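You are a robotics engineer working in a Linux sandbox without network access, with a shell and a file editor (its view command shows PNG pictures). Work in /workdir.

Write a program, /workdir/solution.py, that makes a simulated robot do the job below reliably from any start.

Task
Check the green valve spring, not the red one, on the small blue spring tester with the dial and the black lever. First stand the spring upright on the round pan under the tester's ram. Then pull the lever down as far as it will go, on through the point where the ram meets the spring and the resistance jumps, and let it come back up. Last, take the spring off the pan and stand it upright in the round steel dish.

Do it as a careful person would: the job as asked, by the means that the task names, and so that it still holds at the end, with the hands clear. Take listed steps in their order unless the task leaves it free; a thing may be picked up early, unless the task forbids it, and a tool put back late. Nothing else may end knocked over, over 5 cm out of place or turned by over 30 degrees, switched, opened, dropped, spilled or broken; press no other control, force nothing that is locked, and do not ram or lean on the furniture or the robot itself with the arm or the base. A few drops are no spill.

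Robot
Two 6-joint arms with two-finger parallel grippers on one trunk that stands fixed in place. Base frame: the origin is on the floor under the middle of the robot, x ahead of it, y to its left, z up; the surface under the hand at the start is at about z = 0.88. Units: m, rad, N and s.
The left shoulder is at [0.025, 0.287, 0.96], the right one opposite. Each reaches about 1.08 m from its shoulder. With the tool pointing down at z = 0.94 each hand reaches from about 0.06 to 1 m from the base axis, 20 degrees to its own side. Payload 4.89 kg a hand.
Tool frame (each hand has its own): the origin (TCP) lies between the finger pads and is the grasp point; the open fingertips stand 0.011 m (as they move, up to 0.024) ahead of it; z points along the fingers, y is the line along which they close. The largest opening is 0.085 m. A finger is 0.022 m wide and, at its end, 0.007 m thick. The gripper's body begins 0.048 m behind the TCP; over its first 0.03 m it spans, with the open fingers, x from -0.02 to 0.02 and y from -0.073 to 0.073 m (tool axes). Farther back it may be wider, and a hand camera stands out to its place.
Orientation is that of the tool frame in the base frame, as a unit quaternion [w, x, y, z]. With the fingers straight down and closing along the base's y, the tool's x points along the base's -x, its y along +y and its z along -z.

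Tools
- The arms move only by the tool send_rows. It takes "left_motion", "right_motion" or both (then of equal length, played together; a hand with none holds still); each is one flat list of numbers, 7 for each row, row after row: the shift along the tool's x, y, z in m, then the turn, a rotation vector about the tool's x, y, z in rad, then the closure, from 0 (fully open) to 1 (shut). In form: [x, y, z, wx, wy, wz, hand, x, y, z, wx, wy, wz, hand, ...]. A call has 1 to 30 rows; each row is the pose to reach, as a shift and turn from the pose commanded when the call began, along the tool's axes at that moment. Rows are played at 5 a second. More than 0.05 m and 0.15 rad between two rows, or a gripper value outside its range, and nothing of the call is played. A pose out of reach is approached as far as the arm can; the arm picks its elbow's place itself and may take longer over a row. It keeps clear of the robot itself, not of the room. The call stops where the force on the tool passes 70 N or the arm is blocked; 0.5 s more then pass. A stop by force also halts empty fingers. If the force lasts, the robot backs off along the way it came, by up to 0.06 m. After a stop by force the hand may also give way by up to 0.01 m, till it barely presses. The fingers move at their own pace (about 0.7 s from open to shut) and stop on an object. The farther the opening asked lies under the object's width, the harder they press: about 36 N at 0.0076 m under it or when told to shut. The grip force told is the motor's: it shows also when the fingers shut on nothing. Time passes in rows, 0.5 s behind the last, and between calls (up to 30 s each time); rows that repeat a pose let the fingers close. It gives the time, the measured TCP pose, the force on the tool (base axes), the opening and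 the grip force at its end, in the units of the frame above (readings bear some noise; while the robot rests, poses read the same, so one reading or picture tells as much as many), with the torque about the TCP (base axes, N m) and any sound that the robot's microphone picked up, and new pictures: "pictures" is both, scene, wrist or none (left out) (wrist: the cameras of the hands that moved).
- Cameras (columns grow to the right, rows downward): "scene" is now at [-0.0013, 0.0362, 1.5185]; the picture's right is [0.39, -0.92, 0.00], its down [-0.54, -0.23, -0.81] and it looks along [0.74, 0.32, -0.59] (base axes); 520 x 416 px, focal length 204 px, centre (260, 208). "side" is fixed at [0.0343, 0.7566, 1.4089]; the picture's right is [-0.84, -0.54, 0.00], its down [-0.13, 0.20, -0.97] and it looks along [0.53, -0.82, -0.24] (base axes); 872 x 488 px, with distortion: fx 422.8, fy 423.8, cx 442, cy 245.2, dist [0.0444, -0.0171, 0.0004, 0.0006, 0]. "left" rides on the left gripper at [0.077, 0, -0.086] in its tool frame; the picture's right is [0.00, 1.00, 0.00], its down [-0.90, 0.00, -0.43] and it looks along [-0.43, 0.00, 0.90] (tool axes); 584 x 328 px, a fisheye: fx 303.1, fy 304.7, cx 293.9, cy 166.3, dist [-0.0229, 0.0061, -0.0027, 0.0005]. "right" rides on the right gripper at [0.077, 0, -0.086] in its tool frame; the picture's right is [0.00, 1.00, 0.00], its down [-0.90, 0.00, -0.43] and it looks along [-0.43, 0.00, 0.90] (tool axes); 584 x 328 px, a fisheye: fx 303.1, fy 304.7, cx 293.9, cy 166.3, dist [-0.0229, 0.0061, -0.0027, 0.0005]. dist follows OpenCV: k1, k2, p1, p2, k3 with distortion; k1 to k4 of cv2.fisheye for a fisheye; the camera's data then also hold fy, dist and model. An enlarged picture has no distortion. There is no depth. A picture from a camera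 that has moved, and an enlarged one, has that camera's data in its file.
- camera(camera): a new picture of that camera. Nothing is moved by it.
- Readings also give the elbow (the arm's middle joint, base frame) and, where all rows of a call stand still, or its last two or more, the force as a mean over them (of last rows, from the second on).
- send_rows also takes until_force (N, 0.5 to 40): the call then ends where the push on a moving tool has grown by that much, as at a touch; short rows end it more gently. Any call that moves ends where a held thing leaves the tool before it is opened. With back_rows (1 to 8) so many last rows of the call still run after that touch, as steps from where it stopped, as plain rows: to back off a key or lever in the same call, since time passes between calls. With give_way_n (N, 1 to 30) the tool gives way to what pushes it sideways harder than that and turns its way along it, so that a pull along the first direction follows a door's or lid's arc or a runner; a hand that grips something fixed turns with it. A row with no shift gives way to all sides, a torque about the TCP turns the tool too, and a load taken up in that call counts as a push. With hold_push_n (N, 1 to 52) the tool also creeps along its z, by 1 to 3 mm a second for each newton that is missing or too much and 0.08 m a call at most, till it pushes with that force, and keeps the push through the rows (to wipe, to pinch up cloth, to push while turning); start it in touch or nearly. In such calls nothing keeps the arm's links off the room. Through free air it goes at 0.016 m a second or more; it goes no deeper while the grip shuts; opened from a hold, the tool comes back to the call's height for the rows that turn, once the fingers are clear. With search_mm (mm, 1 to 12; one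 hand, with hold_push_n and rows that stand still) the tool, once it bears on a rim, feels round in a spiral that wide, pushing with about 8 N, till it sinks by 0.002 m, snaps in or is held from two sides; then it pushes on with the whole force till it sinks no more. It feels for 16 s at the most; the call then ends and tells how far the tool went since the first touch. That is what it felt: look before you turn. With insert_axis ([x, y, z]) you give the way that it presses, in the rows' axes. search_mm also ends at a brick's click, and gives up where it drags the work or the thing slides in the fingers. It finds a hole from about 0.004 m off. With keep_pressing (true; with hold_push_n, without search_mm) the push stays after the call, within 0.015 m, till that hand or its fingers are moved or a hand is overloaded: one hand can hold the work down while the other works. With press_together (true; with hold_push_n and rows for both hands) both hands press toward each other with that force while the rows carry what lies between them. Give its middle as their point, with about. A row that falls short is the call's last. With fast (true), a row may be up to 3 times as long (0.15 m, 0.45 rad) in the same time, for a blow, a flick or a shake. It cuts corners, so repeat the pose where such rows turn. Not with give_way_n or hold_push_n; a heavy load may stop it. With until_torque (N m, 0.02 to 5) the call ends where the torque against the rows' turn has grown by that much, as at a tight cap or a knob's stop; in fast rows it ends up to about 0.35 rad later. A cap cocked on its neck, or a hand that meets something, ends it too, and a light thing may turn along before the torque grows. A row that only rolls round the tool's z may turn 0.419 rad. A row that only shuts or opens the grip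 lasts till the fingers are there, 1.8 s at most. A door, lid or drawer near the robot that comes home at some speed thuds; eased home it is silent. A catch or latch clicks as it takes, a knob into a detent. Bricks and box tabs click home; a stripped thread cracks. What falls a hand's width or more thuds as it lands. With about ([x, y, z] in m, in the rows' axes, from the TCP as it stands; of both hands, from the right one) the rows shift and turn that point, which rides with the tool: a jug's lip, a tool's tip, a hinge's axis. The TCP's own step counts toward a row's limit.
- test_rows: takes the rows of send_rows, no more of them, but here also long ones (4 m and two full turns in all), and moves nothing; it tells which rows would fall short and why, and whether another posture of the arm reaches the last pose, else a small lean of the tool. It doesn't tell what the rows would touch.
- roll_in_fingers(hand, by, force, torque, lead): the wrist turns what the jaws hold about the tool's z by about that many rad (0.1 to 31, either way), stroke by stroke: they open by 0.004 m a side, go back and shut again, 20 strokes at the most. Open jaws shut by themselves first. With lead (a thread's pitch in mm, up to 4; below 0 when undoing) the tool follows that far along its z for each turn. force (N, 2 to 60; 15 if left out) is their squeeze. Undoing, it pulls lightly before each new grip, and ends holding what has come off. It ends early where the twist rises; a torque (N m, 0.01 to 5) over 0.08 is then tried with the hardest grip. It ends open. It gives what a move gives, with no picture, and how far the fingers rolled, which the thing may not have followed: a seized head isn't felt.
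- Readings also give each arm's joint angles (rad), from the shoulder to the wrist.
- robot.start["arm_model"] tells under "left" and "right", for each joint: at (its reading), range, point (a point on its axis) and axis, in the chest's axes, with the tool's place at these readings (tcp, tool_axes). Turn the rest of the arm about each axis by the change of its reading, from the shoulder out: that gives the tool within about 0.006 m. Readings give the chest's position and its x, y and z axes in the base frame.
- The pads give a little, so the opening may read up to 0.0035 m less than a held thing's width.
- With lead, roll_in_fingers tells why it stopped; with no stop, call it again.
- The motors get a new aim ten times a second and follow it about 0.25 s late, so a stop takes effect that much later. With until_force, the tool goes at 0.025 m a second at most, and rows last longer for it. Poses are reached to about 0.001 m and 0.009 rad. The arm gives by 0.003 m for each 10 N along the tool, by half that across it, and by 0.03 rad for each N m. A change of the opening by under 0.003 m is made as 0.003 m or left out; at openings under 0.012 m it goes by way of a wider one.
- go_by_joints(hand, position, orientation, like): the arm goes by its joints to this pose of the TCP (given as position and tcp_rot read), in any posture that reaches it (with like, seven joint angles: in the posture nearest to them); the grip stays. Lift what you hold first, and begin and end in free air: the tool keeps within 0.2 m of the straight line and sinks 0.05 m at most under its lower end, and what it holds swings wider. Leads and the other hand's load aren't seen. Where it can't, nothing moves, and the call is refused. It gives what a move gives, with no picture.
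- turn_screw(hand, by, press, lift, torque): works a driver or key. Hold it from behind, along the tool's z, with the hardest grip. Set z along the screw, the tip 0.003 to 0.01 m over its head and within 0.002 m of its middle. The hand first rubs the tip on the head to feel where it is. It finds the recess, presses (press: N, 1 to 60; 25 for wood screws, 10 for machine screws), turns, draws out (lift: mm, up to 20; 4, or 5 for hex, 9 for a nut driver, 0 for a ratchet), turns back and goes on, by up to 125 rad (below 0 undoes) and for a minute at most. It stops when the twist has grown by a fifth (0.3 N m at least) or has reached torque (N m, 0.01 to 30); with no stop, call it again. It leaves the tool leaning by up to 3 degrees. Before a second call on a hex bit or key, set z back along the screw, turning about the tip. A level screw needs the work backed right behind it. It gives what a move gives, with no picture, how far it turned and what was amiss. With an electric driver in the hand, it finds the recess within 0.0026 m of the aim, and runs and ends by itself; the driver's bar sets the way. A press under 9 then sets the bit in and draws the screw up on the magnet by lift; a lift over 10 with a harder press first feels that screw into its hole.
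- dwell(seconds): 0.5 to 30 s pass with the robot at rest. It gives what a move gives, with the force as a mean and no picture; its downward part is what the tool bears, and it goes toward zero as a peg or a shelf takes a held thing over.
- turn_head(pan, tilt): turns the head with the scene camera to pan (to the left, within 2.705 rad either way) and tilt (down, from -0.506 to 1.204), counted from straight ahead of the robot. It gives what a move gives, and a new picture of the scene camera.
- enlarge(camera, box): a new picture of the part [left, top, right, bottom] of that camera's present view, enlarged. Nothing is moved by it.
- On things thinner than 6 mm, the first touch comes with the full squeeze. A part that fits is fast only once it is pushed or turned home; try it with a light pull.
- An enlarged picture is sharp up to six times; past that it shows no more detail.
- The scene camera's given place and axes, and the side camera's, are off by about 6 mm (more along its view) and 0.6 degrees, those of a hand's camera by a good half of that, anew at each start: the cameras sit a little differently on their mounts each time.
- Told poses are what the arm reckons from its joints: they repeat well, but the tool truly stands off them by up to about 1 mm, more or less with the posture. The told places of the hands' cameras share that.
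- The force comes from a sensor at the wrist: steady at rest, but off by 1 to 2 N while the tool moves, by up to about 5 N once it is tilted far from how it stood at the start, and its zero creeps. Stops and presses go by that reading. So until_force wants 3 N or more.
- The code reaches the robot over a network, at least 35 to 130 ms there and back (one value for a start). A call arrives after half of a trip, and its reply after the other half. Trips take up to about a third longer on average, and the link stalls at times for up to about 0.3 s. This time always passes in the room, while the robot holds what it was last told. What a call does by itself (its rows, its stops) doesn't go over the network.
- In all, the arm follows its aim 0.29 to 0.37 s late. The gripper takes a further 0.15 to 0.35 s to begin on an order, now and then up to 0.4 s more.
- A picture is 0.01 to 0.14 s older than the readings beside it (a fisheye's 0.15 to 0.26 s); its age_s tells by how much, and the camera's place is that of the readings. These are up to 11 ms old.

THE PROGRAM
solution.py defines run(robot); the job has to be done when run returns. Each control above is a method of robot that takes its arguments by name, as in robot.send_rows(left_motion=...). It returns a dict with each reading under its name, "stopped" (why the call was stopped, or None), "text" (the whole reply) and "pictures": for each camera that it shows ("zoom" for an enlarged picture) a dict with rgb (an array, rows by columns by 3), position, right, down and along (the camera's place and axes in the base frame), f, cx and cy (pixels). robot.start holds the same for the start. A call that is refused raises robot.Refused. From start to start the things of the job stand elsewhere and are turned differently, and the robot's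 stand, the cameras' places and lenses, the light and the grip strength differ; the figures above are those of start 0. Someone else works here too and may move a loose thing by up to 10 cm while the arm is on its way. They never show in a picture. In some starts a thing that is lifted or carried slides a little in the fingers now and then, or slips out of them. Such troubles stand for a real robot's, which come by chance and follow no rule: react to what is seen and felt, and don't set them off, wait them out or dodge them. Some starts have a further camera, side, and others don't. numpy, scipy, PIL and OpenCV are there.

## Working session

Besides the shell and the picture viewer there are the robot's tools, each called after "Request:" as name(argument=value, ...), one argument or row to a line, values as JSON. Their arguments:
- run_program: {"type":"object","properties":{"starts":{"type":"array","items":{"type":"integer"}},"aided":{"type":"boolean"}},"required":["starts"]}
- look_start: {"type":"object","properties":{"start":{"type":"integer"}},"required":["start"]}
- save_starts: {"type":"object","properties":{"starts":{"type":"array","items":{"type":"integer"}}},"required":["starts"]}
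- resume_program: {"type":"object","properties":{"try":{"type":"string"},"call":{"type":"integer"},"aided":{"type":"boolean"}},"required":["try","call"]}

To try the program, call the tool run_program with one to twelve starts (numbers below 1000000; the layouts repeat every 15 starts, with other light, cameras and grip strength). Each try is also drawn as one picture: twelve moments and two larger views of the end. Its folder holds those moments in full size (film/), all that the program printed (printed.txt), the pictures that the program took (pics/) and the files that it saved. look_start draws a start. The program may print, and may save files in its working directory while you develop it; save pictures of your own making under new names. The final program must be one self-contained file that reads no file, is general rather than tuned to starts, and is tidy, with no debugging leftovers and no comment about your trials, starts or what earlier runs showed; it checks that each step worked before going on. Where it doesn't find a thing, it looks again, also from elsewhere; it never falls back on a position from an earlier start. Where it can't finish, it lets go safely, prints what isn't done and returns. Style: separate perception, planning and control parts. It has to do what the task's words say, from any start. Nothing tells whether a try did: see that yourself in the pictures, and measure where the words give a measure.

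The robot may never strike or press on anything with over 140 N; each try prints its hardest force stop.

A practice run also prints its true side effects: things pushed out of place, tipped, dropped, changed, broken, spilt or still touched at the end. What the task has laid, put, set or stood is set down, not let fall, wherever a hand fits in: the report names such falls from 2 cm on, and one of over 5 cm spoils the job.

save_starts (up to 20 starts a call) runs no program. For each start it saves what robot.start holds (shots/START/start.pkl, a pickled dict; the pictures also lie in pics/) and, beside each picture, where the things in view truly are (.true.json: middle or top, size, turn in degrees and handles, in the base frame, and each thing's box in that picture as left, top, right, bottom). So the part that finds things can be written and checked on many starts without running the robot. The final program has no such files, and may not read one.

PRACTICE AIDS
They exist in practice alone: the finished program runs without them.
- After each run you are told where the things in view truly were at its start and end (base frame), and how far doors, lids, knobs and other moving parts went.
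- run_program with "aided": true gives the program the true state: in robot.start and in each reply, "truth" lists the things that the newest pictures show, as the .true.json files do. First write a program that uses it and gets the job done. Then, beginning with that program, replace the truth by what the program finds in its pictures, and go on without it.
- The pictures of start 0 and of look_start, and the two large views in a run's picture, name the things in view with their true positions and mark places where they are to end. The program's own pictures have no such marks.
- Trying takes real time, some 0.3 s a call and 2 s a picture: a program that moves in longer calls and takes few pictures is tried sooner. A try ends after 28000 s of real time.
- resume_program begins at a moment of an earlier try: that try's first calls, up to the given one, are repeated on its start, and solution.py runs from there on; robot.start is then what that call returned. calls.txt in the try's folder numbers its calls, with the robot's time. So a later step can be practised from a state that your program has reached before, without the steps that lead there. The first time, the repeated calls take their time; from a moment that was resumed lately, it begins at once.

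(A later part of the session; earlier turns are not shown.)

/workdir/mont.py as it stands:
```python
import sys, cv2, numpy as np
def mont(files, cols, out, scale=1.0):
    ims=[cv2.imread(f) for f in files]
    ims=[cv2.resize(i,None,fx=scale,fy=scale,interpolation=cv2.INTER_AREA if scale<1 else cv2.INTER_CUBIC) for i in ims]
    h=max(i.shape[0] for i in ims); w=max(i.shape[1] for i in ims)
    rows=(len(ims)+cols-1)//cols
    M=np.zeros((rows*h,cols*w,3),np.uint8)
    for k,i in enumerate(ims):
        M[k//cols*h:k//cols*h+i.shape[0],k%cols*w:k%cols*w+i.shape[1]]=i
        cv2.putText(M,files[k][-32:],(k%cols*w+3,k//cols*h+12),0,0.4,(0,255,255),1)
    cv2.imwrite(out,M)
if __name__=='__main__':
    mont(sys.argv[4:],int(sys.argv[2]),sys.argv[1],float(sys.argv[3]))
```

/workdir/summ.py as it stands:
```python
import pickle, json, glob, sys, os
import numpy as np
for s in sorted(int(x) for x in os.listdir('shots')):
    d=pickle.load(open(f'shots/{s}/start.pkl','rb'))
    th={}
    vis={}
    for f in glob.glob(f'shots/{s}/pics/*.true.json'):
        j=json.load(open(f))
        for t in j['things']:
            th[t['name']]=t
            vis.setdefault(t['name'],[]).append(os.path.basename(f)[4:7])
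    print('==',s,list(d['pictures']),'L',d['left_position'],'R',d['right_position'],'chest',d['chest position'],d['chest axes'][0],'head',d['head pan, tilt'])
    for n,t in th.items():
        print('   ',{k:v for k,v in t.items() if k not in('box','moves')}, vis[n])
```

View /workdir/v/a.png

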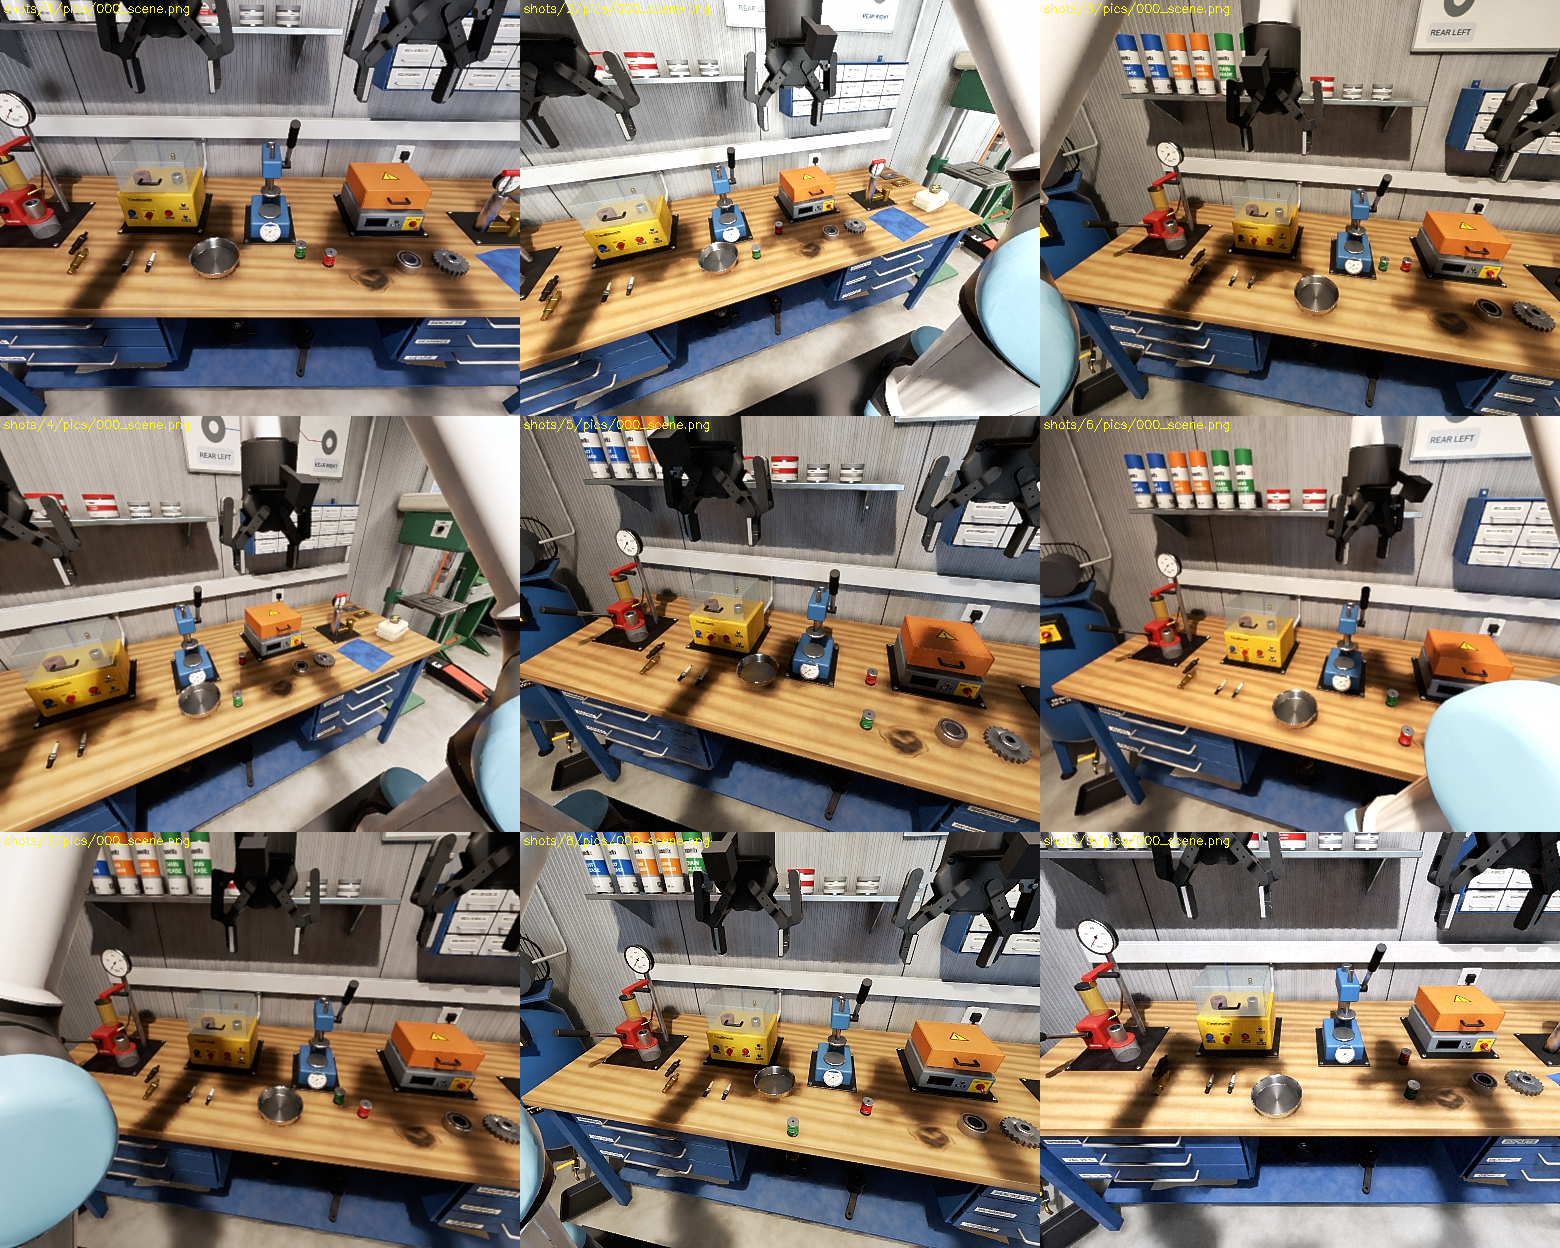

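View /workdir/v/b.png

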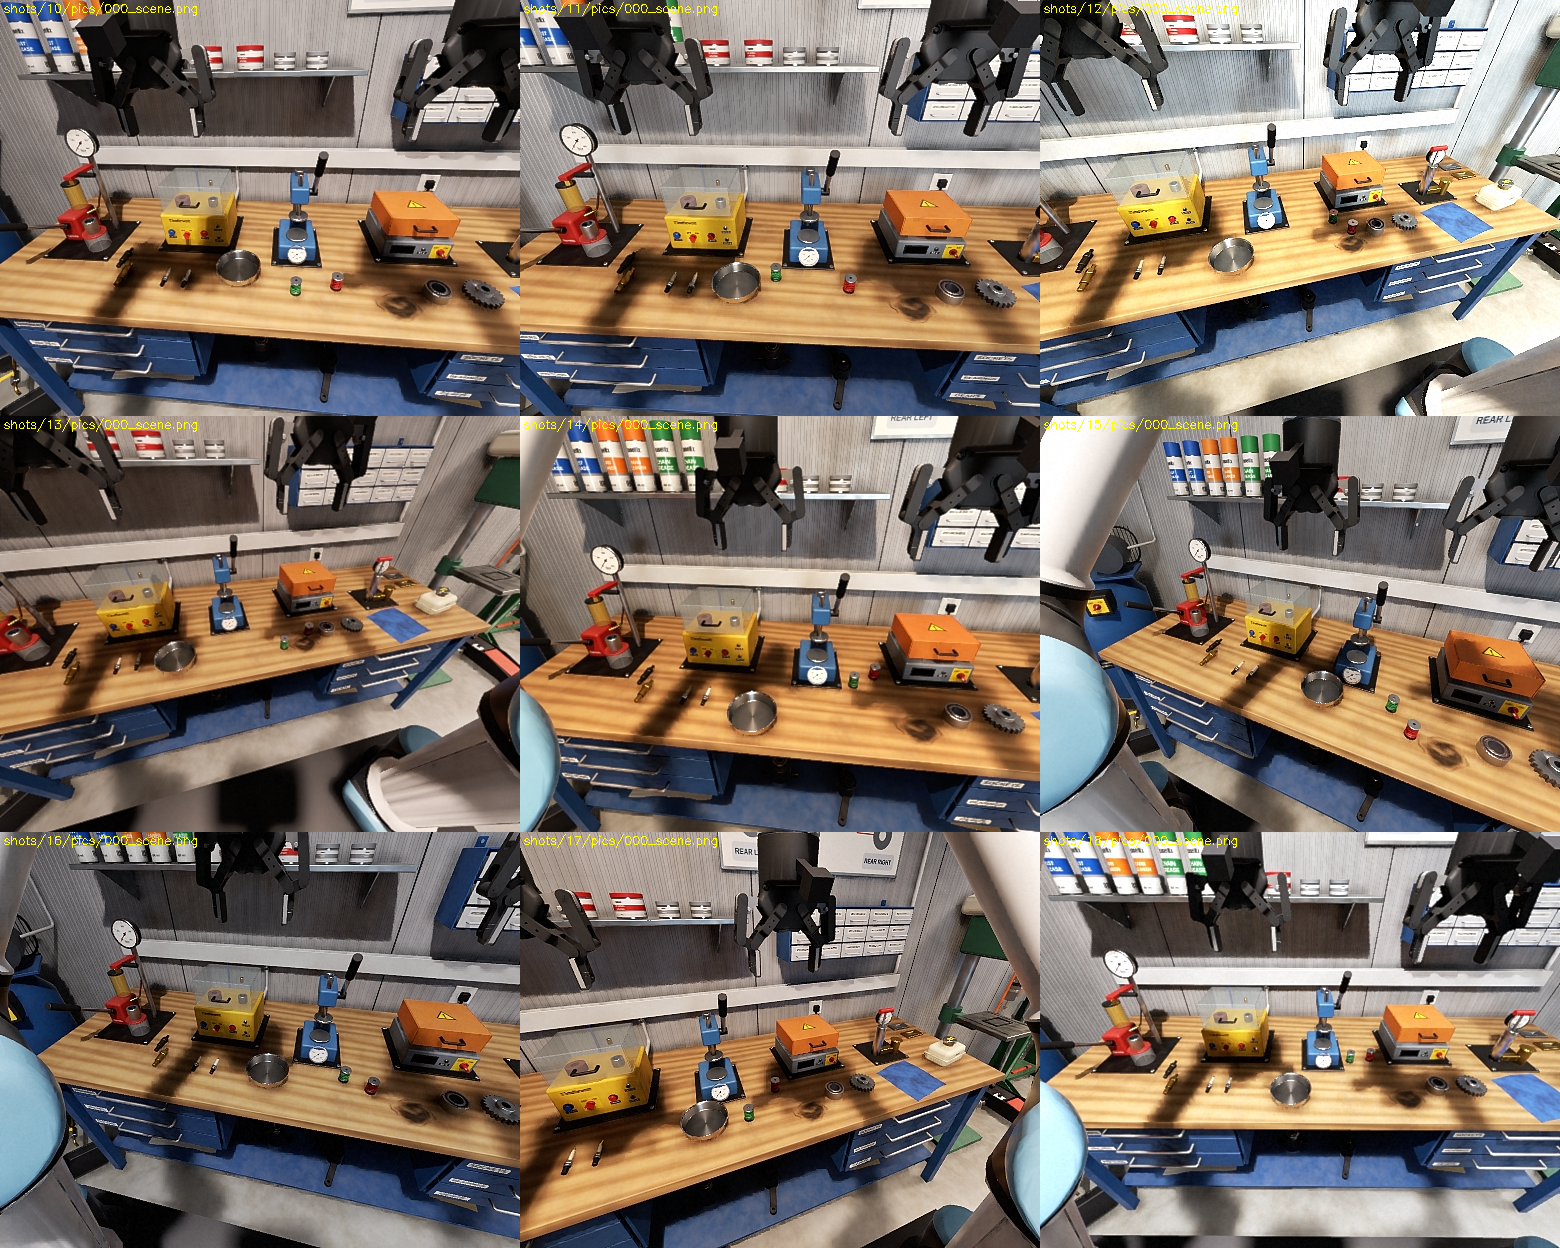

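```bash
cd /workdir; cat > solution.py <<'E'
import numpy as np
def run(robot):
    r=robot.enlarge(camera='side',box=[280,180,480,440]); print(r['text']); print({k:v for k,v in r['pictures']['zoom'].items() if k!='rgb'}, r['pictures']['zoom']['rgb'].shape)
    r=robot.enlarge(camera='side',box=[395,320,495,380])
    r=robot.enlarge(camera='side',box=[290,270,410,390])
    r=robot.enlarge(camera='scene',box=[250,140,390,300]); print({k:v for k,v in r['pictures']['zoom'].items() if k!='rgb'}, r['pictures']['zoom']['rgb'].shape)
    r=robot.enlarge(camera='right',box=[260,100,460,328]); print({k:v for k,v in r['pictures']['zoom'].items() if k!='rgb'}, r['pictures']['zoom']['rgb'].shape)
    r=robot.enlarge(camera='right',box=[260,110,350,180]); print({k:v for k,v in r['pictures']['zoom'].items() if k!='rgb'}, r['pictures']['zoom']['rgb'].shape)
    r=robot.test_rows(right_motion=[0,0,0.3,0,0,0,0, 0,0,0.9,0,0,0,0]); print(r)
    r=robot.send_rows(right_motion=[0,0,0.03,0,0,0,0]); print(r)
    print(dir(robot))
E
```

```text
(no output)
```

Request:
run_program(
  starts=[0],
  aided=true,
)

```text
start 0: the program ran to its end; ended at 2 s after 8 calls; force stops 0; side effects: spring tester lever was not taken as far as it goes; picture: runs/002_start0/film.png
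truly, at the start (base frame, m): valve spring middle [0.58, -0.05, 0.897], turned -159.0 degrees; spring tester pan top [0.705, 0.1, 0.965], turned -90.0 degrees; spring tester lever middle [0.646, 0.054, 1.235], turned to -0.0 degrees (shut 0.0, open 75.0); parts dish top [0.548, 0.186, 0.894], turned 57.0 degrees
truly, at the end (base frame, m): valve spring middle [0.58, -0.05, 0.897], turned -159.0 degrees; spring tester pan top [0.705, 0.1, 0.965], turned -90.0 degrees; spring tester lever middle [0.646, 0.054, 1.235], turned to -0.0 degrees (shut 0.0, open 75.0); parts dish top [0.548, 0.186, 0.894], turned 57.0 degrees
truly, parts that move: spring tester lever turns from 0 (shut) to 75 (open) degrees: -0 at the start, -0 to -0 on the way, -0 at the end
[0.018, 0.424, 1.383]\nright_position: [0.3759, -0.0956, 1.4108]\nright_tcp_rot: [-0.001, 0.0, 1.0, 0.0]\nright_ft_force: [1.3, 0.1, -0.3]\nright_torque: [-0.02, 0.18, 0.0]\nright_gripper_width: 0.0851\nright_finger_force: 0.1\nright_joint angles: [0.497, 0.117, 0.0, 0.691, 0.806, 1.571, 0.499]\nright_elbow: [0.1, -0.3899, 1.3819]\nright joints allow a turn about the tool's z of: [2.443, -3.491]\nchest position: [0.0, -0.0001, 0.9601]\nchest axes: [[1.0, 0.0, 0.0001], [0.0, 1.0, 0.0001], [-0.0001, -0.0001, 1.0]]\nhead pan, tilt: [0.403, 0.632]", 'clock': 1.8, 'left_position': [0.3253, 0.2107, 1.441], 'left_tcp_rot': [-0.002, -0.002, 1.0, -0.002], 'left_ft_force': [0.2, 0.2, 0.3], 'left_torque': [-0.02, 0.03, 0.01], 'left_gripper_width': 0.0851, 'left_finger_force': 0.1, 'left_joint angles': [0.258, -0.098, 0.0, 0.796, 0.696, 1.567, 0.262], 'left_elbow': [0.018, 0.424, 1.383], 'right_position': [0.3759, -0.0956, 1.4108], 'right_tcp_rot': [-0.001, 0.0, 1.0, 0.0], 'right_ft_force': [1.3, 0.1, -0.3], 'right_torque':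 [-0.02, 0.18, 0.0], 'right_gripper_width': 0.0851, 'right_finger_force': 0.1, 'right_joint angles': [0.497, 0.117, 0.0, 0.691, 0.806, 1.571, 0.499], 'right_elbow': [0.1, -0.3899, 1.3819], "right joints allow a turn about the tool's z of": [2.443, -3.491], 'chest position': [0.0, -0.0001, 0.9601], 'chest axes': [[1.0, 0.0, 0.0001], [0.0, 1.0, 0.0001], [-0.0001, -0.0001, 1.0]], 'head pan, tilt': [0.403, 0.632], 'truth': [{'name': 'valve spring', 'centre': [0.58, -0.05, 0.897], 'size': [0.036, 0.034, 0.034], 'yaw': -159.0, 'tilt': 0, 'foot_top_z': [0.88, 0.914]}, {'name': 'spring tester pan', 'top': [0.705, 0.1, 0.965], 'size': [0.044, 0.044], 'yaw': -90.0}, {'name': 'spring tester lever', 'centre': [0.646, 0.054, 1.235], 'handles': [[0.627, 0.054, 1.262]], 'moves': 'turns', 'axis': [0.0, -1.0, 0.0], 'pivot': [0.72, 0.054, 1.13], 'now': -0.0, 'shut_open': [0.0, 75.0]}, {'name': 'parts dish', 'top': [0.548, 0.186, 0.894], 'size': [0.094, 0.094], 'yaw': 57.0}], 'pictures': {}}
['Refused', '__class__', '__copy__', '__deepcopy__', '__delattr__', '__dict__', '__dir__', '__doc__', '__eq__', '__firstlineno__', '__format__', '__ge__', '__getattr__', '__getattribute__', '__getstate__', '__gt__', '__hash__', '__init__', '__init_subclass__', '__le__', '__lt__', '__module__', '__ne__', '__new__', '__reduce__', '__reduce_ex__', '__repr__', '__setattr__', '__sizeof__', '__static_attributes__', '__str__', '__subclasshook__', '__weakref__', '_answer', '_n', 'start']
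```

```bash
cd /workdir; ls -R runs/002_start0; cat runs/002_start0/calls.txt; head -c 4500 runs/002_start0/printed.txt
```

```text
runs/002_start0:
calls.txt
film
film.png
pics
printed.txt
solution.py

runs/002_start0/film:
00_0s.png
01_0s.png
02_0s.png
03_0s.png
04_0s.png
05_0s.png
06_2s.png
07_2s.png
08_2s.png
09_2s.png
10_2s.png
11_2s.png

runs/002_start0/pics:
000_left.json
000_left.png
000_right.json
000_right.png
000_scene.json
000_scene.png
000_side.json
000_side.png
001_zoom.json
001_zoom.png
002_zoom.json
002_zoom.png
003_zoom.json
003_zoom.png
004_zoom.json
004_zoom.png
005_zoom.json
005_zoom.png
006_zoom.json
006_zoom.png
1 0.1 s enlarge
2 0.2 s enlarge
3 0.3 s enlarge
4 0.4 s enlarge
5 0.4 s enlarge
6 0.7 s enlarge
7 0.8 s test_rows
8 1.8 s send_rows
1.89 times; it has an f, cx and cy of its own
{'position': array([0.0343, 0.7566, 1.4089]), 'right': array([-0.8406, -0.5417,  0.    ]), 'down': array([-0.1288,  0.1999, -0.9713]), 'along': array([ 0.5261, -0.8165, -0.2378]), 'f': 800.1, 'cx': 552.4, 'cy': 122.8, 'age_s': 0.1} (487, 872, 3)
{'position': array([-1.3000e-03,  3.6200e-02,  1.5185e+00]), 'right': array([ 0.393 , -0.9195,  0.    ]), 'down': array([-0.5437, -0.2324, -0.8065]), 'along': array([ 0.7416,  0.317 , -0.5913]), 'f': 529.9, 'cx': 104.0, 'cy': 176.8, 'age_s': 0.115} (416, 520, 3)
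{'position': array([ 0.299 , -0.0949,  1.526 ]), 'right': array([-3.e-04,  1.e+00, -2.e-04]), 'down': array([9.029e-01, 4.000e-04, 4.299e-01]), 'along': array([ 0.4299,  0.    , -0.9029]), 'f': 630.2, 'cx': 110.8, 'cy': 156.9, 'age_s': 0.235} (584, 584, 3)
{'position': array([ 0.299 , -0.095 ,  1.5261]), 'right': array([-2.e-04,  1.e+00, -2.e-04]), 'down': array([9.029e-01, 3.000e-04, 4.299e-01]), 'along': array([ 4.299e-01, -1.000e-04, -9.029e-01]), 'f': 1922.3, 'cx': 218.8, 'cy': 430.1, 'age_s': 0.215} (584, 584, 3)
{'stopped': None, 'text': 'every row is in reach', 'every row is in reach': '', 'truth': [{'name': 'valve spring', 'centre': [0.58, -0.05, 0.897], 'size': [0.036, 0.034, 0.034], 'yaw': -159.0, 'tilt': 0, 'foot_top_z': [0.88, 0.914]}, {'name': 'spring tester pan', 'top': [0.705, 0.1, 0.965], 'size': [0.044, 0.044], 'yaw': -90.0}, {'name': 'spring tester lever', 'centre': [0.646, 0.054, 1.235], 'handles': [[0.627, 0.054, 1.262]], 'moves': 'turns', 'axis': [0.0, -1.0, 0.0], 'pivot': [0.72, 0.054, 1.13], 'now': -0.0, 'shut_open': [0.0, 75.0]}, {'name': 'parts dish', 'top': [0.548, 0.186, 0.894], 'size': [0.094, 0.094], 'yaw': 57.0}], 'pictures': {}}
{'stopped': None, 'text': "clock: 1.8\nleft_position: [0.3253, 0.2107, 1.441]\nleft_tcp_rot: [-0.002, -0.002, 1.0, -0.002]\nleft_ft_force: [0.2, 0.2, 0.3]\nleft_torque: [-0.02, 0.03, 0.01]\nleft_gripper_width: 0.0851\nleft_finger_force: 0.1\nleft_joint angles: [0.258, -0.098, 0.0, 0.796, 0.696, 1.567, 0.262]\nleft_elbow: [0.018, 0.424, 1.383]\nright_position: [0.3759, -0.0956, 1.4108]\nright_tcp_rot: [-0.001, 0.0, 1.0, 0.0]\nright_ft_force: [1.3, 0.1, -0.3]\nright_torque: [-0.02, 0.18, 0.0]\nright_gripper_width: 0.0851\nright_finger_force: 0.1\nright_joint angles: [0.497, 0.117, 0.0, 0.691, 0.806, 1.571, 0.499]\nright_elbow: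 [0.1, -0.3899, 1.3819]\nright joints allow a turn about the tool's z of: [2.443, -3.491]\nchest position: [0.0, -0.0001, 0.9601]\nchest axes: [[1.0, 0.0, 0.0001], [0.0, 1.0, 0.0001], [-0.0001, -0.0001, 1.0]]\nhead pan, tilt: [0.403, 0.632]", 'clock': 1.8, 'left_position': [0.3253, 0.2107, 1.441], 'left_tcp_rot': [-0.002, -0.002, 1.0, -0.002], 'left_ft_force': [0.2, 0.2, 0.3], 'left_torque': [-0.02, 0.03, 0.01], 'left_gripper_width': 0.0851, 'left_finger_force': 0.1, 'left_joint angles': [0.258, -0.098, 0.0, 0.796, 0.696, 1.567, 0.262], 'left_elbow': [0.018, 0.424, 1.383], 'right_position': [0.3759, -0.0956, 1.4108], 'right_tcp_rot': [-0.001, 0.0, 1.0, 0.0], 'right_ft_force': [1.3, 0.1, -0.3], 'right_torque': [-0.02, 0.18, 0.0], 'right_gripper_width': 0.0851, 'right_finger_force': 0.1, 'right_joint angles': [0.497, 0.117, 0.0, 0.691, 0.806, 1.571, 0.499], 'right_elbow': [0.1, -0.3899, 1.3819], "right joints allow a turn about the tool's z of": [2.443, -3.491], 'chest position': [0.0, -0.0001, 0.9601], 'chest axes': [[1.0, 0.0, 0.0001], [0.0, 1.0, 0.0001], [-0.0001, -0.0001, 1.0]], 'head pan, tilt': [0.403, 0.632], 'truth': [{'name': 'valve spring', 'centre': [0.58, -0.05, 0.897], 'size': [0.036, 0.034, 0.034], 'yaw': -159.0, 'tilt': 0, 'foot_top_z': [0.88, 0.914]}, {'name': 'spring tester pan', 'top': [0.705, 0.1, 0.965], 'size': [0.044, 0.044], 'yaw': -90.0}, {'name': 'spring tester lever', 'centre': [0.646, 0.054, 1.235], 'handles': [[0.627, 0.054, 1.262]], 'moves': 'turns', 'axis': [0.0, -1.0, 0.0], 'pivot': [0.72, 0.054, 1.13], 'now': -0.0, 'shut_open': [0.0, 75.0]}, {'name': 'parts dish', 'top': [0.548, 0.186, 0.894], 'size': [0.094, 0.094], 'yaw': 57.0}], 'pictures': {}}
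['Refused', '__class__', '__copy__', '__deepcopy__', '__delattr__', '__dict__', '__dir__', '__doc__', '__eq__', '__firstlineno__', '__format__', '__ge__', '__getattr__', '__getattribute__', '__getstate__', '__gt__', '__hash__', '__init__', '__init_subclass__', '__le__', '__lt__', '__module__', '__ne__', '__new__', '__reduce__', '__reduce_ex__', '__repr__', '__setattr__', '__sizeof__', '__static_attributes__', '__str__', '__su
```

View /workdir/runs/002_start0/pics/001_zoom.png

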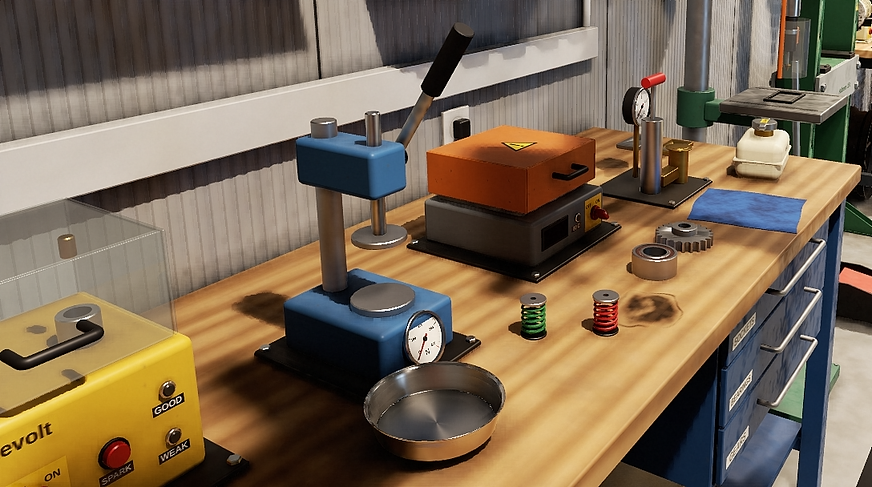

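View /workdir/runs/002_start0/pics/002_zoom.png

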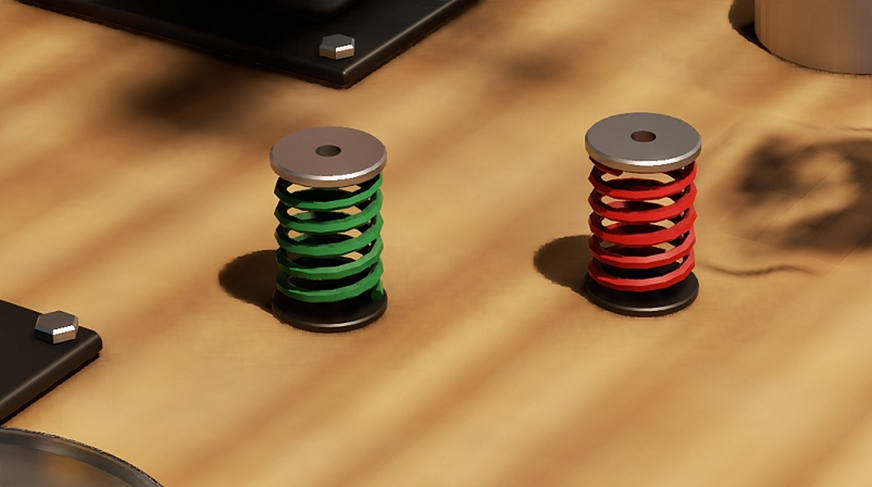

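```bash
cd /workdir; python3 mont.py v/a.png 2 1 runs/002_start0/pics/00{3,4,5,6}_zoom.png
```

```text
(no output)
```

View /workdir/v/a.png

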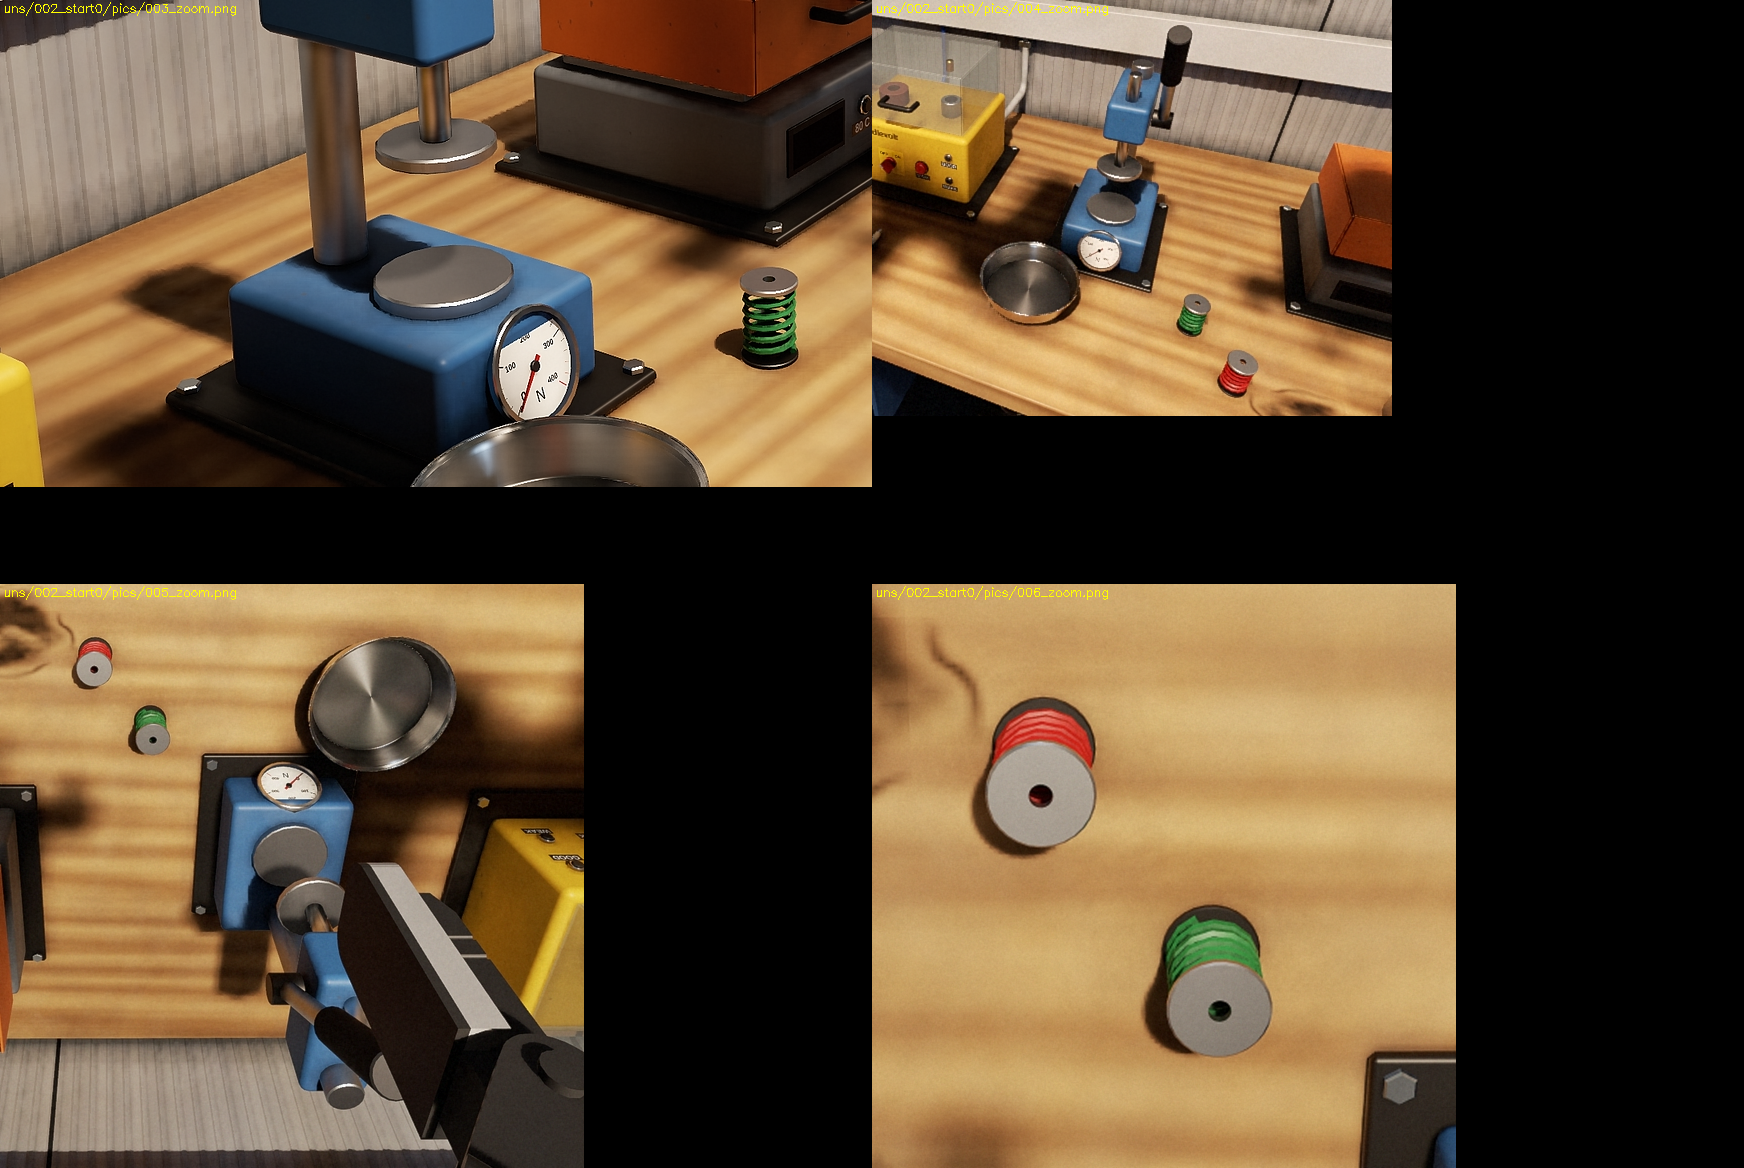

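```bash
mkdir -p /workdir/dev; cd /workdir; cat > dev/lib.py <<'E'
import json, pickle, numpy as np, cv2
from scipy.spatial.transform import Rotation as Rot
class Cam:
    def __init__(s,d):
        s.rgb=d.get('rgb'); s.p=np.array(d['position'],float)
        R=np.array([d['right'],d['down'],d['along']],float).T
        u,_,v=np.linalg.svd(R); s.R=u@v
        s.f=d['f']; s.fy=d.get('fy',s.f); s.cx=d['cx']; s.cy=d['cy']; s.dist=d.get('dist'); s.model=d.get('model')
    def proj(s,P):
        q=(np.asarray(P,float)-s.p)@s.R
        x=q[...,0]/q[...,2]; y=q[...,1]/q[...,2]
        if s.model=='fisheye':
            r=np.hypot(x,y)+1e-12; t=np.arctan(r); k=s.dist
            td=t*(1+k[0]*t**2+k[1]*t**4+k[2]*t**6+k[3]*t**8); x=x*td/r; y=y*td/r
        elif s.model=='radial':
            k=s.dist; r2=x*x+y*y; g=1+k[0]*r2+k[1]*r2*r2
            x,y=x*g+2*k[2]*x*y+k[3]*(r2+2*x*x), y*g+k[2]*(r2+2*y*y)+2*k[3]*x*y
        return np.stack([s.f*x+s.cx,s.fy*y+s.cy],-1)
    def ray(s,uv):
        uv=np.asarray(uv,float); x=(uv[...,0]-s.cx)/s.f; y=(uv[...,1]-s.cy)/s.fy
        if s.model=='fisheye':
            td=np.hypot(x,y)+1e-12; t=td.copy(); k=s.dist
            for _ in range(8): t=td/(1+k[0]*t**2+k[1]*t**4+k[2]*t**6+k[3]*t**8)
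            x=x*np.tan(t)/td; y=y*np.tan(t)/td
        d=np.stack([x,y,np.ones_like(x)],-1)@s.R.T
        return d/np.linalg.norm(d,axis=-1,keepdims=True)
    def on(s,uv,val,ax=2):
        d=s.ray(uv); return s.p+d*((val-s.p[ax])/d[...,ax])[...,None]
def load(path):
    d=json.load(open(path[:-4]+'.json')); d['rgb']=cv2.imread(path)[...,::-1].copy(); return Cam(d)
def tri(cams,uvs):
    A=np.zeros((3,3)); b=np.zeros(3)
    for c,uv in zip(cams,uvs):
        d=c.ray(uv); M=np.eye(3)-np.outer(d,d); A+=M; b+=M@c.p
    return np.linalg.solve(A,b)
E
cat > dev/m1.py <<'E'
from lib import *
np.set_printoptions(precision=4,suppress=True)
R='../runs/002_start0/pics/'
s2=load(R+'002_zoom.png'); s1=load(R+'001_zoom.png'); s3=load(R+'003_zoom.png'); h6=load(R+'006_zoom.png'); h5=load(R+'005_zoom.png'); c4=load(R+'004_zoom.png')
print('cap',tri([s2,h6],[(328,151),(1219-872,1010-584)]))
foot=s2.on((329,309),0.88); print('foot',foot)
for z in (0.92,0.93,0.935,0.94): print(z,s2.proj(foot+[0,0,z-0.88]))
print('cap w',np.linalg.norm(s2.on((270,155),0.935)-s2.on((387,155),0.935)))
print('pan',tri([s3,h5],[(444,277),(289,857-584)]), s3.on((444,277),0.965), np.linalg.norm(s3.on((373,279),0.965)-s3.on((514,275),0.965)))
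p=s3.on((444,277),0.965)
for z in (1.03,1.04,1.05,1.06,1.1): print(z,s3.proj([p[0],p[1],z]))
print('dish',tri([s1,h5],[(434,400),(382,704-584)]), np.linalg.norm(s1.on((363,400),0.915)-s1.on((506,400),0.915)))
E
cd dev; python3 m1.py
```

```text
cap [ 0.5832 -0.0505  0.9292]
foot [ 0.5809 -0.0448  0.88  ]
0.92 [328.2582 189.849 ]
0.93 [328.0707 159.7258]
0.935 [327.9766 144.6132]
0.94 [327.8823 129.4665]
cap w 0.0353254328555074
pan [0.709  0.0996 0.9597] [0.7015 0.1072 0.965 ] 0.07957429957685869
1.03 [438.1695 170.603 ]
1.04 [437.256  153.9329]
1.05 [436.338  137.1808]
1.06 [435.4154 120.3461]
1.1 [431.6793  52.1687]
dish [0.5481 0.188  0.9188] 0.1537010872271464
```

Request:
save_starts(
  starts=[21,36,51,66,81,96,22,23,24,25,26,27,28,29,30,31,32,33,34,35],
)

```text
shots/21: start.pkl, pics/000_scene.true.json, pics/000_right.true.json, pics/000_left.true.json, pics/000_side.true.json
shots/36: start.pkl, pics/000_scene.true.json, pics/000_right.true.json, pics/000_left.true.json, pics/000_side.true.json
shots/51: start.pkl, pics/000_scene.true.json, pics/000_right.true.json, pics/000_left.true.json, pics/000_side.true.json
shots/66: start.pkl, pics/000_scene.true.json, pics/000_right.true.json, pics/000_left.true.json, pics/000_side.true.json
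shots/81: start.pkl, pics/000_scene.true.json, pics/000_right.true.json, pics/000_left.true.json, pics/000_side.true.json
shots/96: start.pkl, pics/000_scene.true.json, pics/000_right.true.json, pics/000_left.true.json, pics/000_side.true.json
shots/22: start.pkl, pics/000_scene.true.json, pics/000_right.true.json, pics/000_left.true.json, pics/000_side.true.json
shots/23: start.pkl, pics/000_scene.true.json, pics/000_right.true.json, pics/000_left.true.json, pics/000_side.true.json
shots/24: start.pkl, pics/000_scene.true.json, pics/000_right.true.json, pics/000_left.true.json, pics/000_side.true.json
shots/25: start.pkl, pics/000_scene.true.json, pics/000_right.true.json, pics/000_left.true.json, pics/000_side.true.json
shots/26: start.pkl, pics/000_scene.true.json, pics/000_right.true.json, pics/000_left.true.json, pics/000_side.true.json
shots/27: start.pkl, pics/000_scene.true.json, pics/000_right.true.json, pics/000_left.true.json, pics/000_side.true.json
shots/28: start.pkl, pics/000_scene.true.json, pics/000_right.true.json, pics/000_left.true.json, pics/000_side.true.json
shots/29: start.pkl, pics/000_scene.true.json, pics/000_right.true.json, pics/000_left.true.json, pics/000_side.true.json
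shots/30: start.pkl, pics/000_scene.true.json, pics/000_right.true.json, pics/000_left.true.json, pics/000_side.true.json
shots/31: start.pkl, pics/000_scene.true.json, pics/000_right.true.json, pics/000_left.true.json, pics/000_side.true.json
shots/32: start.pkl, pics/000_scene.true.json, pics/000_right.true.json, pics/000_left.true.json, pics/000_side.true.json
shots/33: start.pkl, pics/000_scene.true.json, pics/000_right.true.json, pics/000_left.true.json, pics/000_side.true.json
shots/34: start.pkl, pics/000_scene.true.json, pics/000_right.true.json, pics/000_left.true.json, pics/000_side.true.json
shots/35: start.pkl, pics/000_scene.true.json, pics/000_right.true.json, pics/000_left.true.json, pics/000_side.true.json
```

```bash
cd /workdir; python3 summ.py | grep -A2 -E "^== (21|36|51|66|81|96|22|23|24)" | cut -c1-220; python3 mont.py v/a.png 3 1 shots/{21,36,51}/pics/000_scene.png shots/{21,36,51}/pics/000_right.png shots/{21,36,51}/pics/000_left.png; python3 -c "
import pickle
for s in (1,6,21,36,7,3):
    d=pickle.load(open(f'shots/{s}/start.pkl','rb'))
    print(s,d['left_joint angles'],d['right_joint angles'],d['left_tcp_rot'],d['right_tcp_rot'],[(c,p['f'],p['rgb'].shape) for c,p in d['pictures'].items()])
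"
```

```text
== 21 ['scene', 'right', 'left', 'side'] L [0.513, 0.2823, 1.2294] R [0.2865, -0.3779, 1.4655] chest [0.0, 0.0, 0.9598] [1.0, 0.0002, 0.0] head [-0.637, 0.559]
    {'name': 'valve spring', 'centre': [0.383, -0.634, 0.897], 'size': [0.036, 0.034, 0.034], 'yaw': 133.0, 'tilt': 0, 'foot_top_z': [0.88, 0.914]} ['sid', 'sce', 'rig', 'lef']
    {'name': 'spring tester pan', 'top': [0.569, -0.569, 0.965], 'size': [0.044, 0.044], 'yaw': -135.0} ['sid', 'sce', 'rig', 'lef']
--
== 22 ['scene', 'right', 'left', 'side'] L [0.3682, 0.1236, 1.4611] R [0.3161, -0.2245, 1.4407] chest [-0.0, -0.0002, 0.96] [1.0, -0.0002, 0.0] head [-0.016, 0.511]
    {'name': 'valve spring', 'centre': [0.637, -0.174, 0.897], 'size': [0.036, 0.034, 0.034], 'yaw': 166.0, 'tilt': 0, 'foot_top_z': [0.88, 0.914]} ['sid', 'sce', 'rig', 'lef']
    {'name': 'spring tester pan', 'top': [0.755, -0.1, 0.965], 'size': [0.044, 0.044], 'yaw': -90.0} ['sid', 'sce', 'rig', 'lef']
--
== 23 ['scene', 'right', 'left', 'side'] L [0.3536, 0.1599, 1.4405] R [0.3587, -0.1472, 1.4408] chest [0.0001, 0.0001, 0.96] [1.0, -0.0002, 0.0] head [0.005, 0.578]
    {'name': 'valve spring', 'centre': [0.469, 0.064, 0.897], 'size': [0.036, 0.034, 0.034], 'yaw': -166.0, 'tilt': 0, 'foot_top_z': [0.88, 0.914]} ['sid', 'sce', 'rig', 'lef']
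    {'name': 'spring tester pan', 'top': [0.755, -0.05, 0.965], 'size': [0.044, 0.044], 'yaw': -90.0} ['sid', 'sce', 'rig', 'lef']
--
== 24 ['scene', 'right', 'left', 'side'] L [0.3754, 0.0975, 1.4403] R [0.3099, -0.2337, 1.4711] chest [0.0001, -0.0, 0.9602] [1.0, -0.0002, 0.0] head [0.028, 0.576]
    {'name': 'valve spring', 'centre': [0.544, -0.334, 0.897], 'size': [0.036, 0.034, 0.034], 'yaw': 8.0, 'tilt': 0, 'foot_top_z': [0.88, 0.914]} ['sid', 'sce', 'rig', 'lef']
    {'name': 'spring tester pan', 'top': [0.755, -0.15, 0.965], 'size': [0.044, 0.044], 'yaw': -90.0} ['sid', 'sce', 'rig', 'lef']
--
== 36 ['scene', 'right', 'left', 'side'] L [0.5129, 0.2819, 1.2297] R [0.2939, -0.373, 1.4405] chest [-0.0001, -0.0, 0.96] [1.0, 0.0002, 0.0] head [-0.429, 0.541]
    {'name': 'valve spring', 'centre': [0.383, -0.634, 0.897], 'size': [0.036, 0.034, 0.034], 'yaw': 133.0, 'tilt': 0, 'foot_top_z': [0.88, 0.914]} ['sid', 'sce', 'rig', 'lef']
    {'name': 'spring tester pan', 'top': [0.569, -0.569, 0.965], 'size': [0.044, 0.044], 'yaw': -135.0} ['sid', 'sce', 'rig', 'lef']
--
== 51 ['scene', 'right', 'left', 'side'] L [0.5128, 0.2819, 1.2291] R [0.2626, -0.395, 1.4408] chest [0.0001, -0.0001, 0.9601] [1.0, 0.0, 0.0] head [-0.796, 0.672]
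    {'name': 'valve spring', 'centre': [0.383, -0.634, 0.897], 'size': [0.036, 0.034, 0.034], 'yaw': 133.0, 'tilt': 0, 'foot_top_z': [0.88, 0.914]} ['sid', 'sce', 'rig', 'lef']
    {'name': 'spring tester pan', 'top': [0.569, -0.569, 0.965], 'size': [0.044, 0.044], 'yaw': -135.0} ['sid', 'sce', 'rig', 'lef']
--
== 66 ['scene', 'right', 'left', 'side'] L [0.5129, 0.2821, 1.2301] R [0.309, -0.3598, 1.4408] chest [-0.0001, -0.0001, 0.96] [1.0, 0.0002, 0.0] head [-0.485, 0.562]
    {'name': 'valve spring', 'centre': [0.383, -0.634, 0.897], 'size': [0.036, 0.034, 0.034], 'yaw': 133.0, 'tilt': 0, 'foot_top_z': [0.88, 0.914]} ['sid', 'sce', 'rig', 'lef']
    {'name': 'spring tester pan', 'top': [0.569, -0.569, 0.965], 'size': [0.044, 0.044], 'yaw': -135.0} ['sid', 'sce', 'rig', 'lef']
--
== 81 ['scene', 'right', 'left', 'side'] L [0.5127, 0.2819, 1.2297] R [0.2805, -0.3829, 1.4408] chest [0.0001, -0.0, 0.9598] [1.0, 0.0, 0.0] head [-0.763, 0.651]
    {'name': 'valve spring', 'centre': [0.383, -0.634, 0.897], 'size': [0.036, 0.034, 0.034], 'yaw': 133.0, 'tilt': 0, 'foot_top_z': [0.88, 0.914]} ['sid', 'sce', 'rig', 'lef']
    {'name': 'spring tester pan', 'top': [0.569, -0.569, 0.965], 'size': [0.044, 0.044], 'yaw': -135.0} ['sid', 'sce', 'rig', 'lef']
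--
== 96 ['scene', 'right', 'left', 'side'] L [0.5123, 0.2818, 1.2293] R [0.274, -0.3869, 1.4406] chest [0.0002, -0.0001, 0.9599] [1.0, 0.0002, 0.0] head [-0.784, 0.595]
    {'name': 'valve spring', 'centre': [0.383, -0.634, 0.897], 'size': [0.036, 0.034, 0.034], 'yaw': 133.0, 'tilt': 0, 'foot_top_z': [0.88, 0.914]} ['sid', 'sce', 'rig', 'lef']
    {'name': 'spring tester pan', 'top': [0.569, -0.569, 0.965], 'size': [0.044, 0.044], 'yaw': -135.0} ['sid', 'sce', 'rig', 'lef']
1 [0.492, 0.202, 0.0, 0.469, 0.674, 1.571, 0.492] [0.347, -0.003, 0.0, 0.712, 0.709, 1.571, 0.349] [0.0, 0.0, 1.0, 0.0] [0.0, 0.0, 1.0, 0.0] [('scene', 269.8, (416, 520, 3)), ('right', 303.1, (328, 584, 3)), ('left', 303.1, (328, 584, 3)), ('side', 426.5, (488, 872, 3))]
6 [0.009, -0.066, 0.0, 1.41, 1.346, 1.571, 0.009] [-0.297, -0.269, 0.0, 0.915, 0.646, 1.571, -0.297] [0.001, 0.0, 1.0, 0.0] [0.0, 0.0, 1.0, 0.0] [('scene', 245.7, (416, 520, 3)), ('right', 303.1, (328, 584, 3)), ('left', 303.1, (328, 584, 3)), ('side', 462.3, (488, 872, 3))]
21 [0.009, -0.066, 0.0, 1.412, 1.346, 1.571, 0.009] [-0.438, -0.267, 0.0, 0.801, 0.534, 1.571, -0.436] [0.0, 0.0, 1.0, 0.0] [0.001, 0.0, 1.0, 0.0] [('scene', 237.1, (416, 520, 3)), ('right', 303.1, (328, 584, 3)), ('left', 303.1, (328, 584, 3)), ('side', 564.4, (488, 872, 3))]
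36 [0.009, -0.066, 0.0, 1.412, 1.346, 1.571, 0.009] [-0.4, -0.314, 0.0, 0.937, 0.621, 1.571, -0.4] [0.0, 0.0, 1.0, 0.0] [-0.001, -0.001, 1.0, 0.001] [('scene', 202.6, (416, 520, 3)), ('right', 303.1, (328, 584, 3)), ('left', 303.1, (328, 584, 3)), ('side', 559.2, (488, 872, 3))]
7 [0.564, 0.354, 0.0, 0.243, 0.597, 1.571, 0.564] [0.314, 0.031, 0.0, 0.578, 0.609, 1.571, 0.314] [0.0, 0.0, 1.0, 0.0] [0.0, 0.0, 1.0, 0.0] [('scene', 242.5, (416, 520, 3)), ('right', 303.1, (328, 584, 3)), ('left', 303.1, (328, 584, 3)), ('side', 472.4, (488, 872, 3))]
3 [0.483, 0.188, 0.0, 0.49, 0.677, 1.571, 0.483] [0.188, -0.166, 0.0, 0.852, 0.686, 1.571, 0.188] [0.0, 0.0, 1.0, 0.0] [0.0, 0.0, 1.0, 0.0] [('scene', 226.9, (416, 520, 3)), ('right', 303.1, (328, 584, 3)), ('left', 303.1, (328, 584, 3)), ('side', 510.4, (488, 872, 3))]
```

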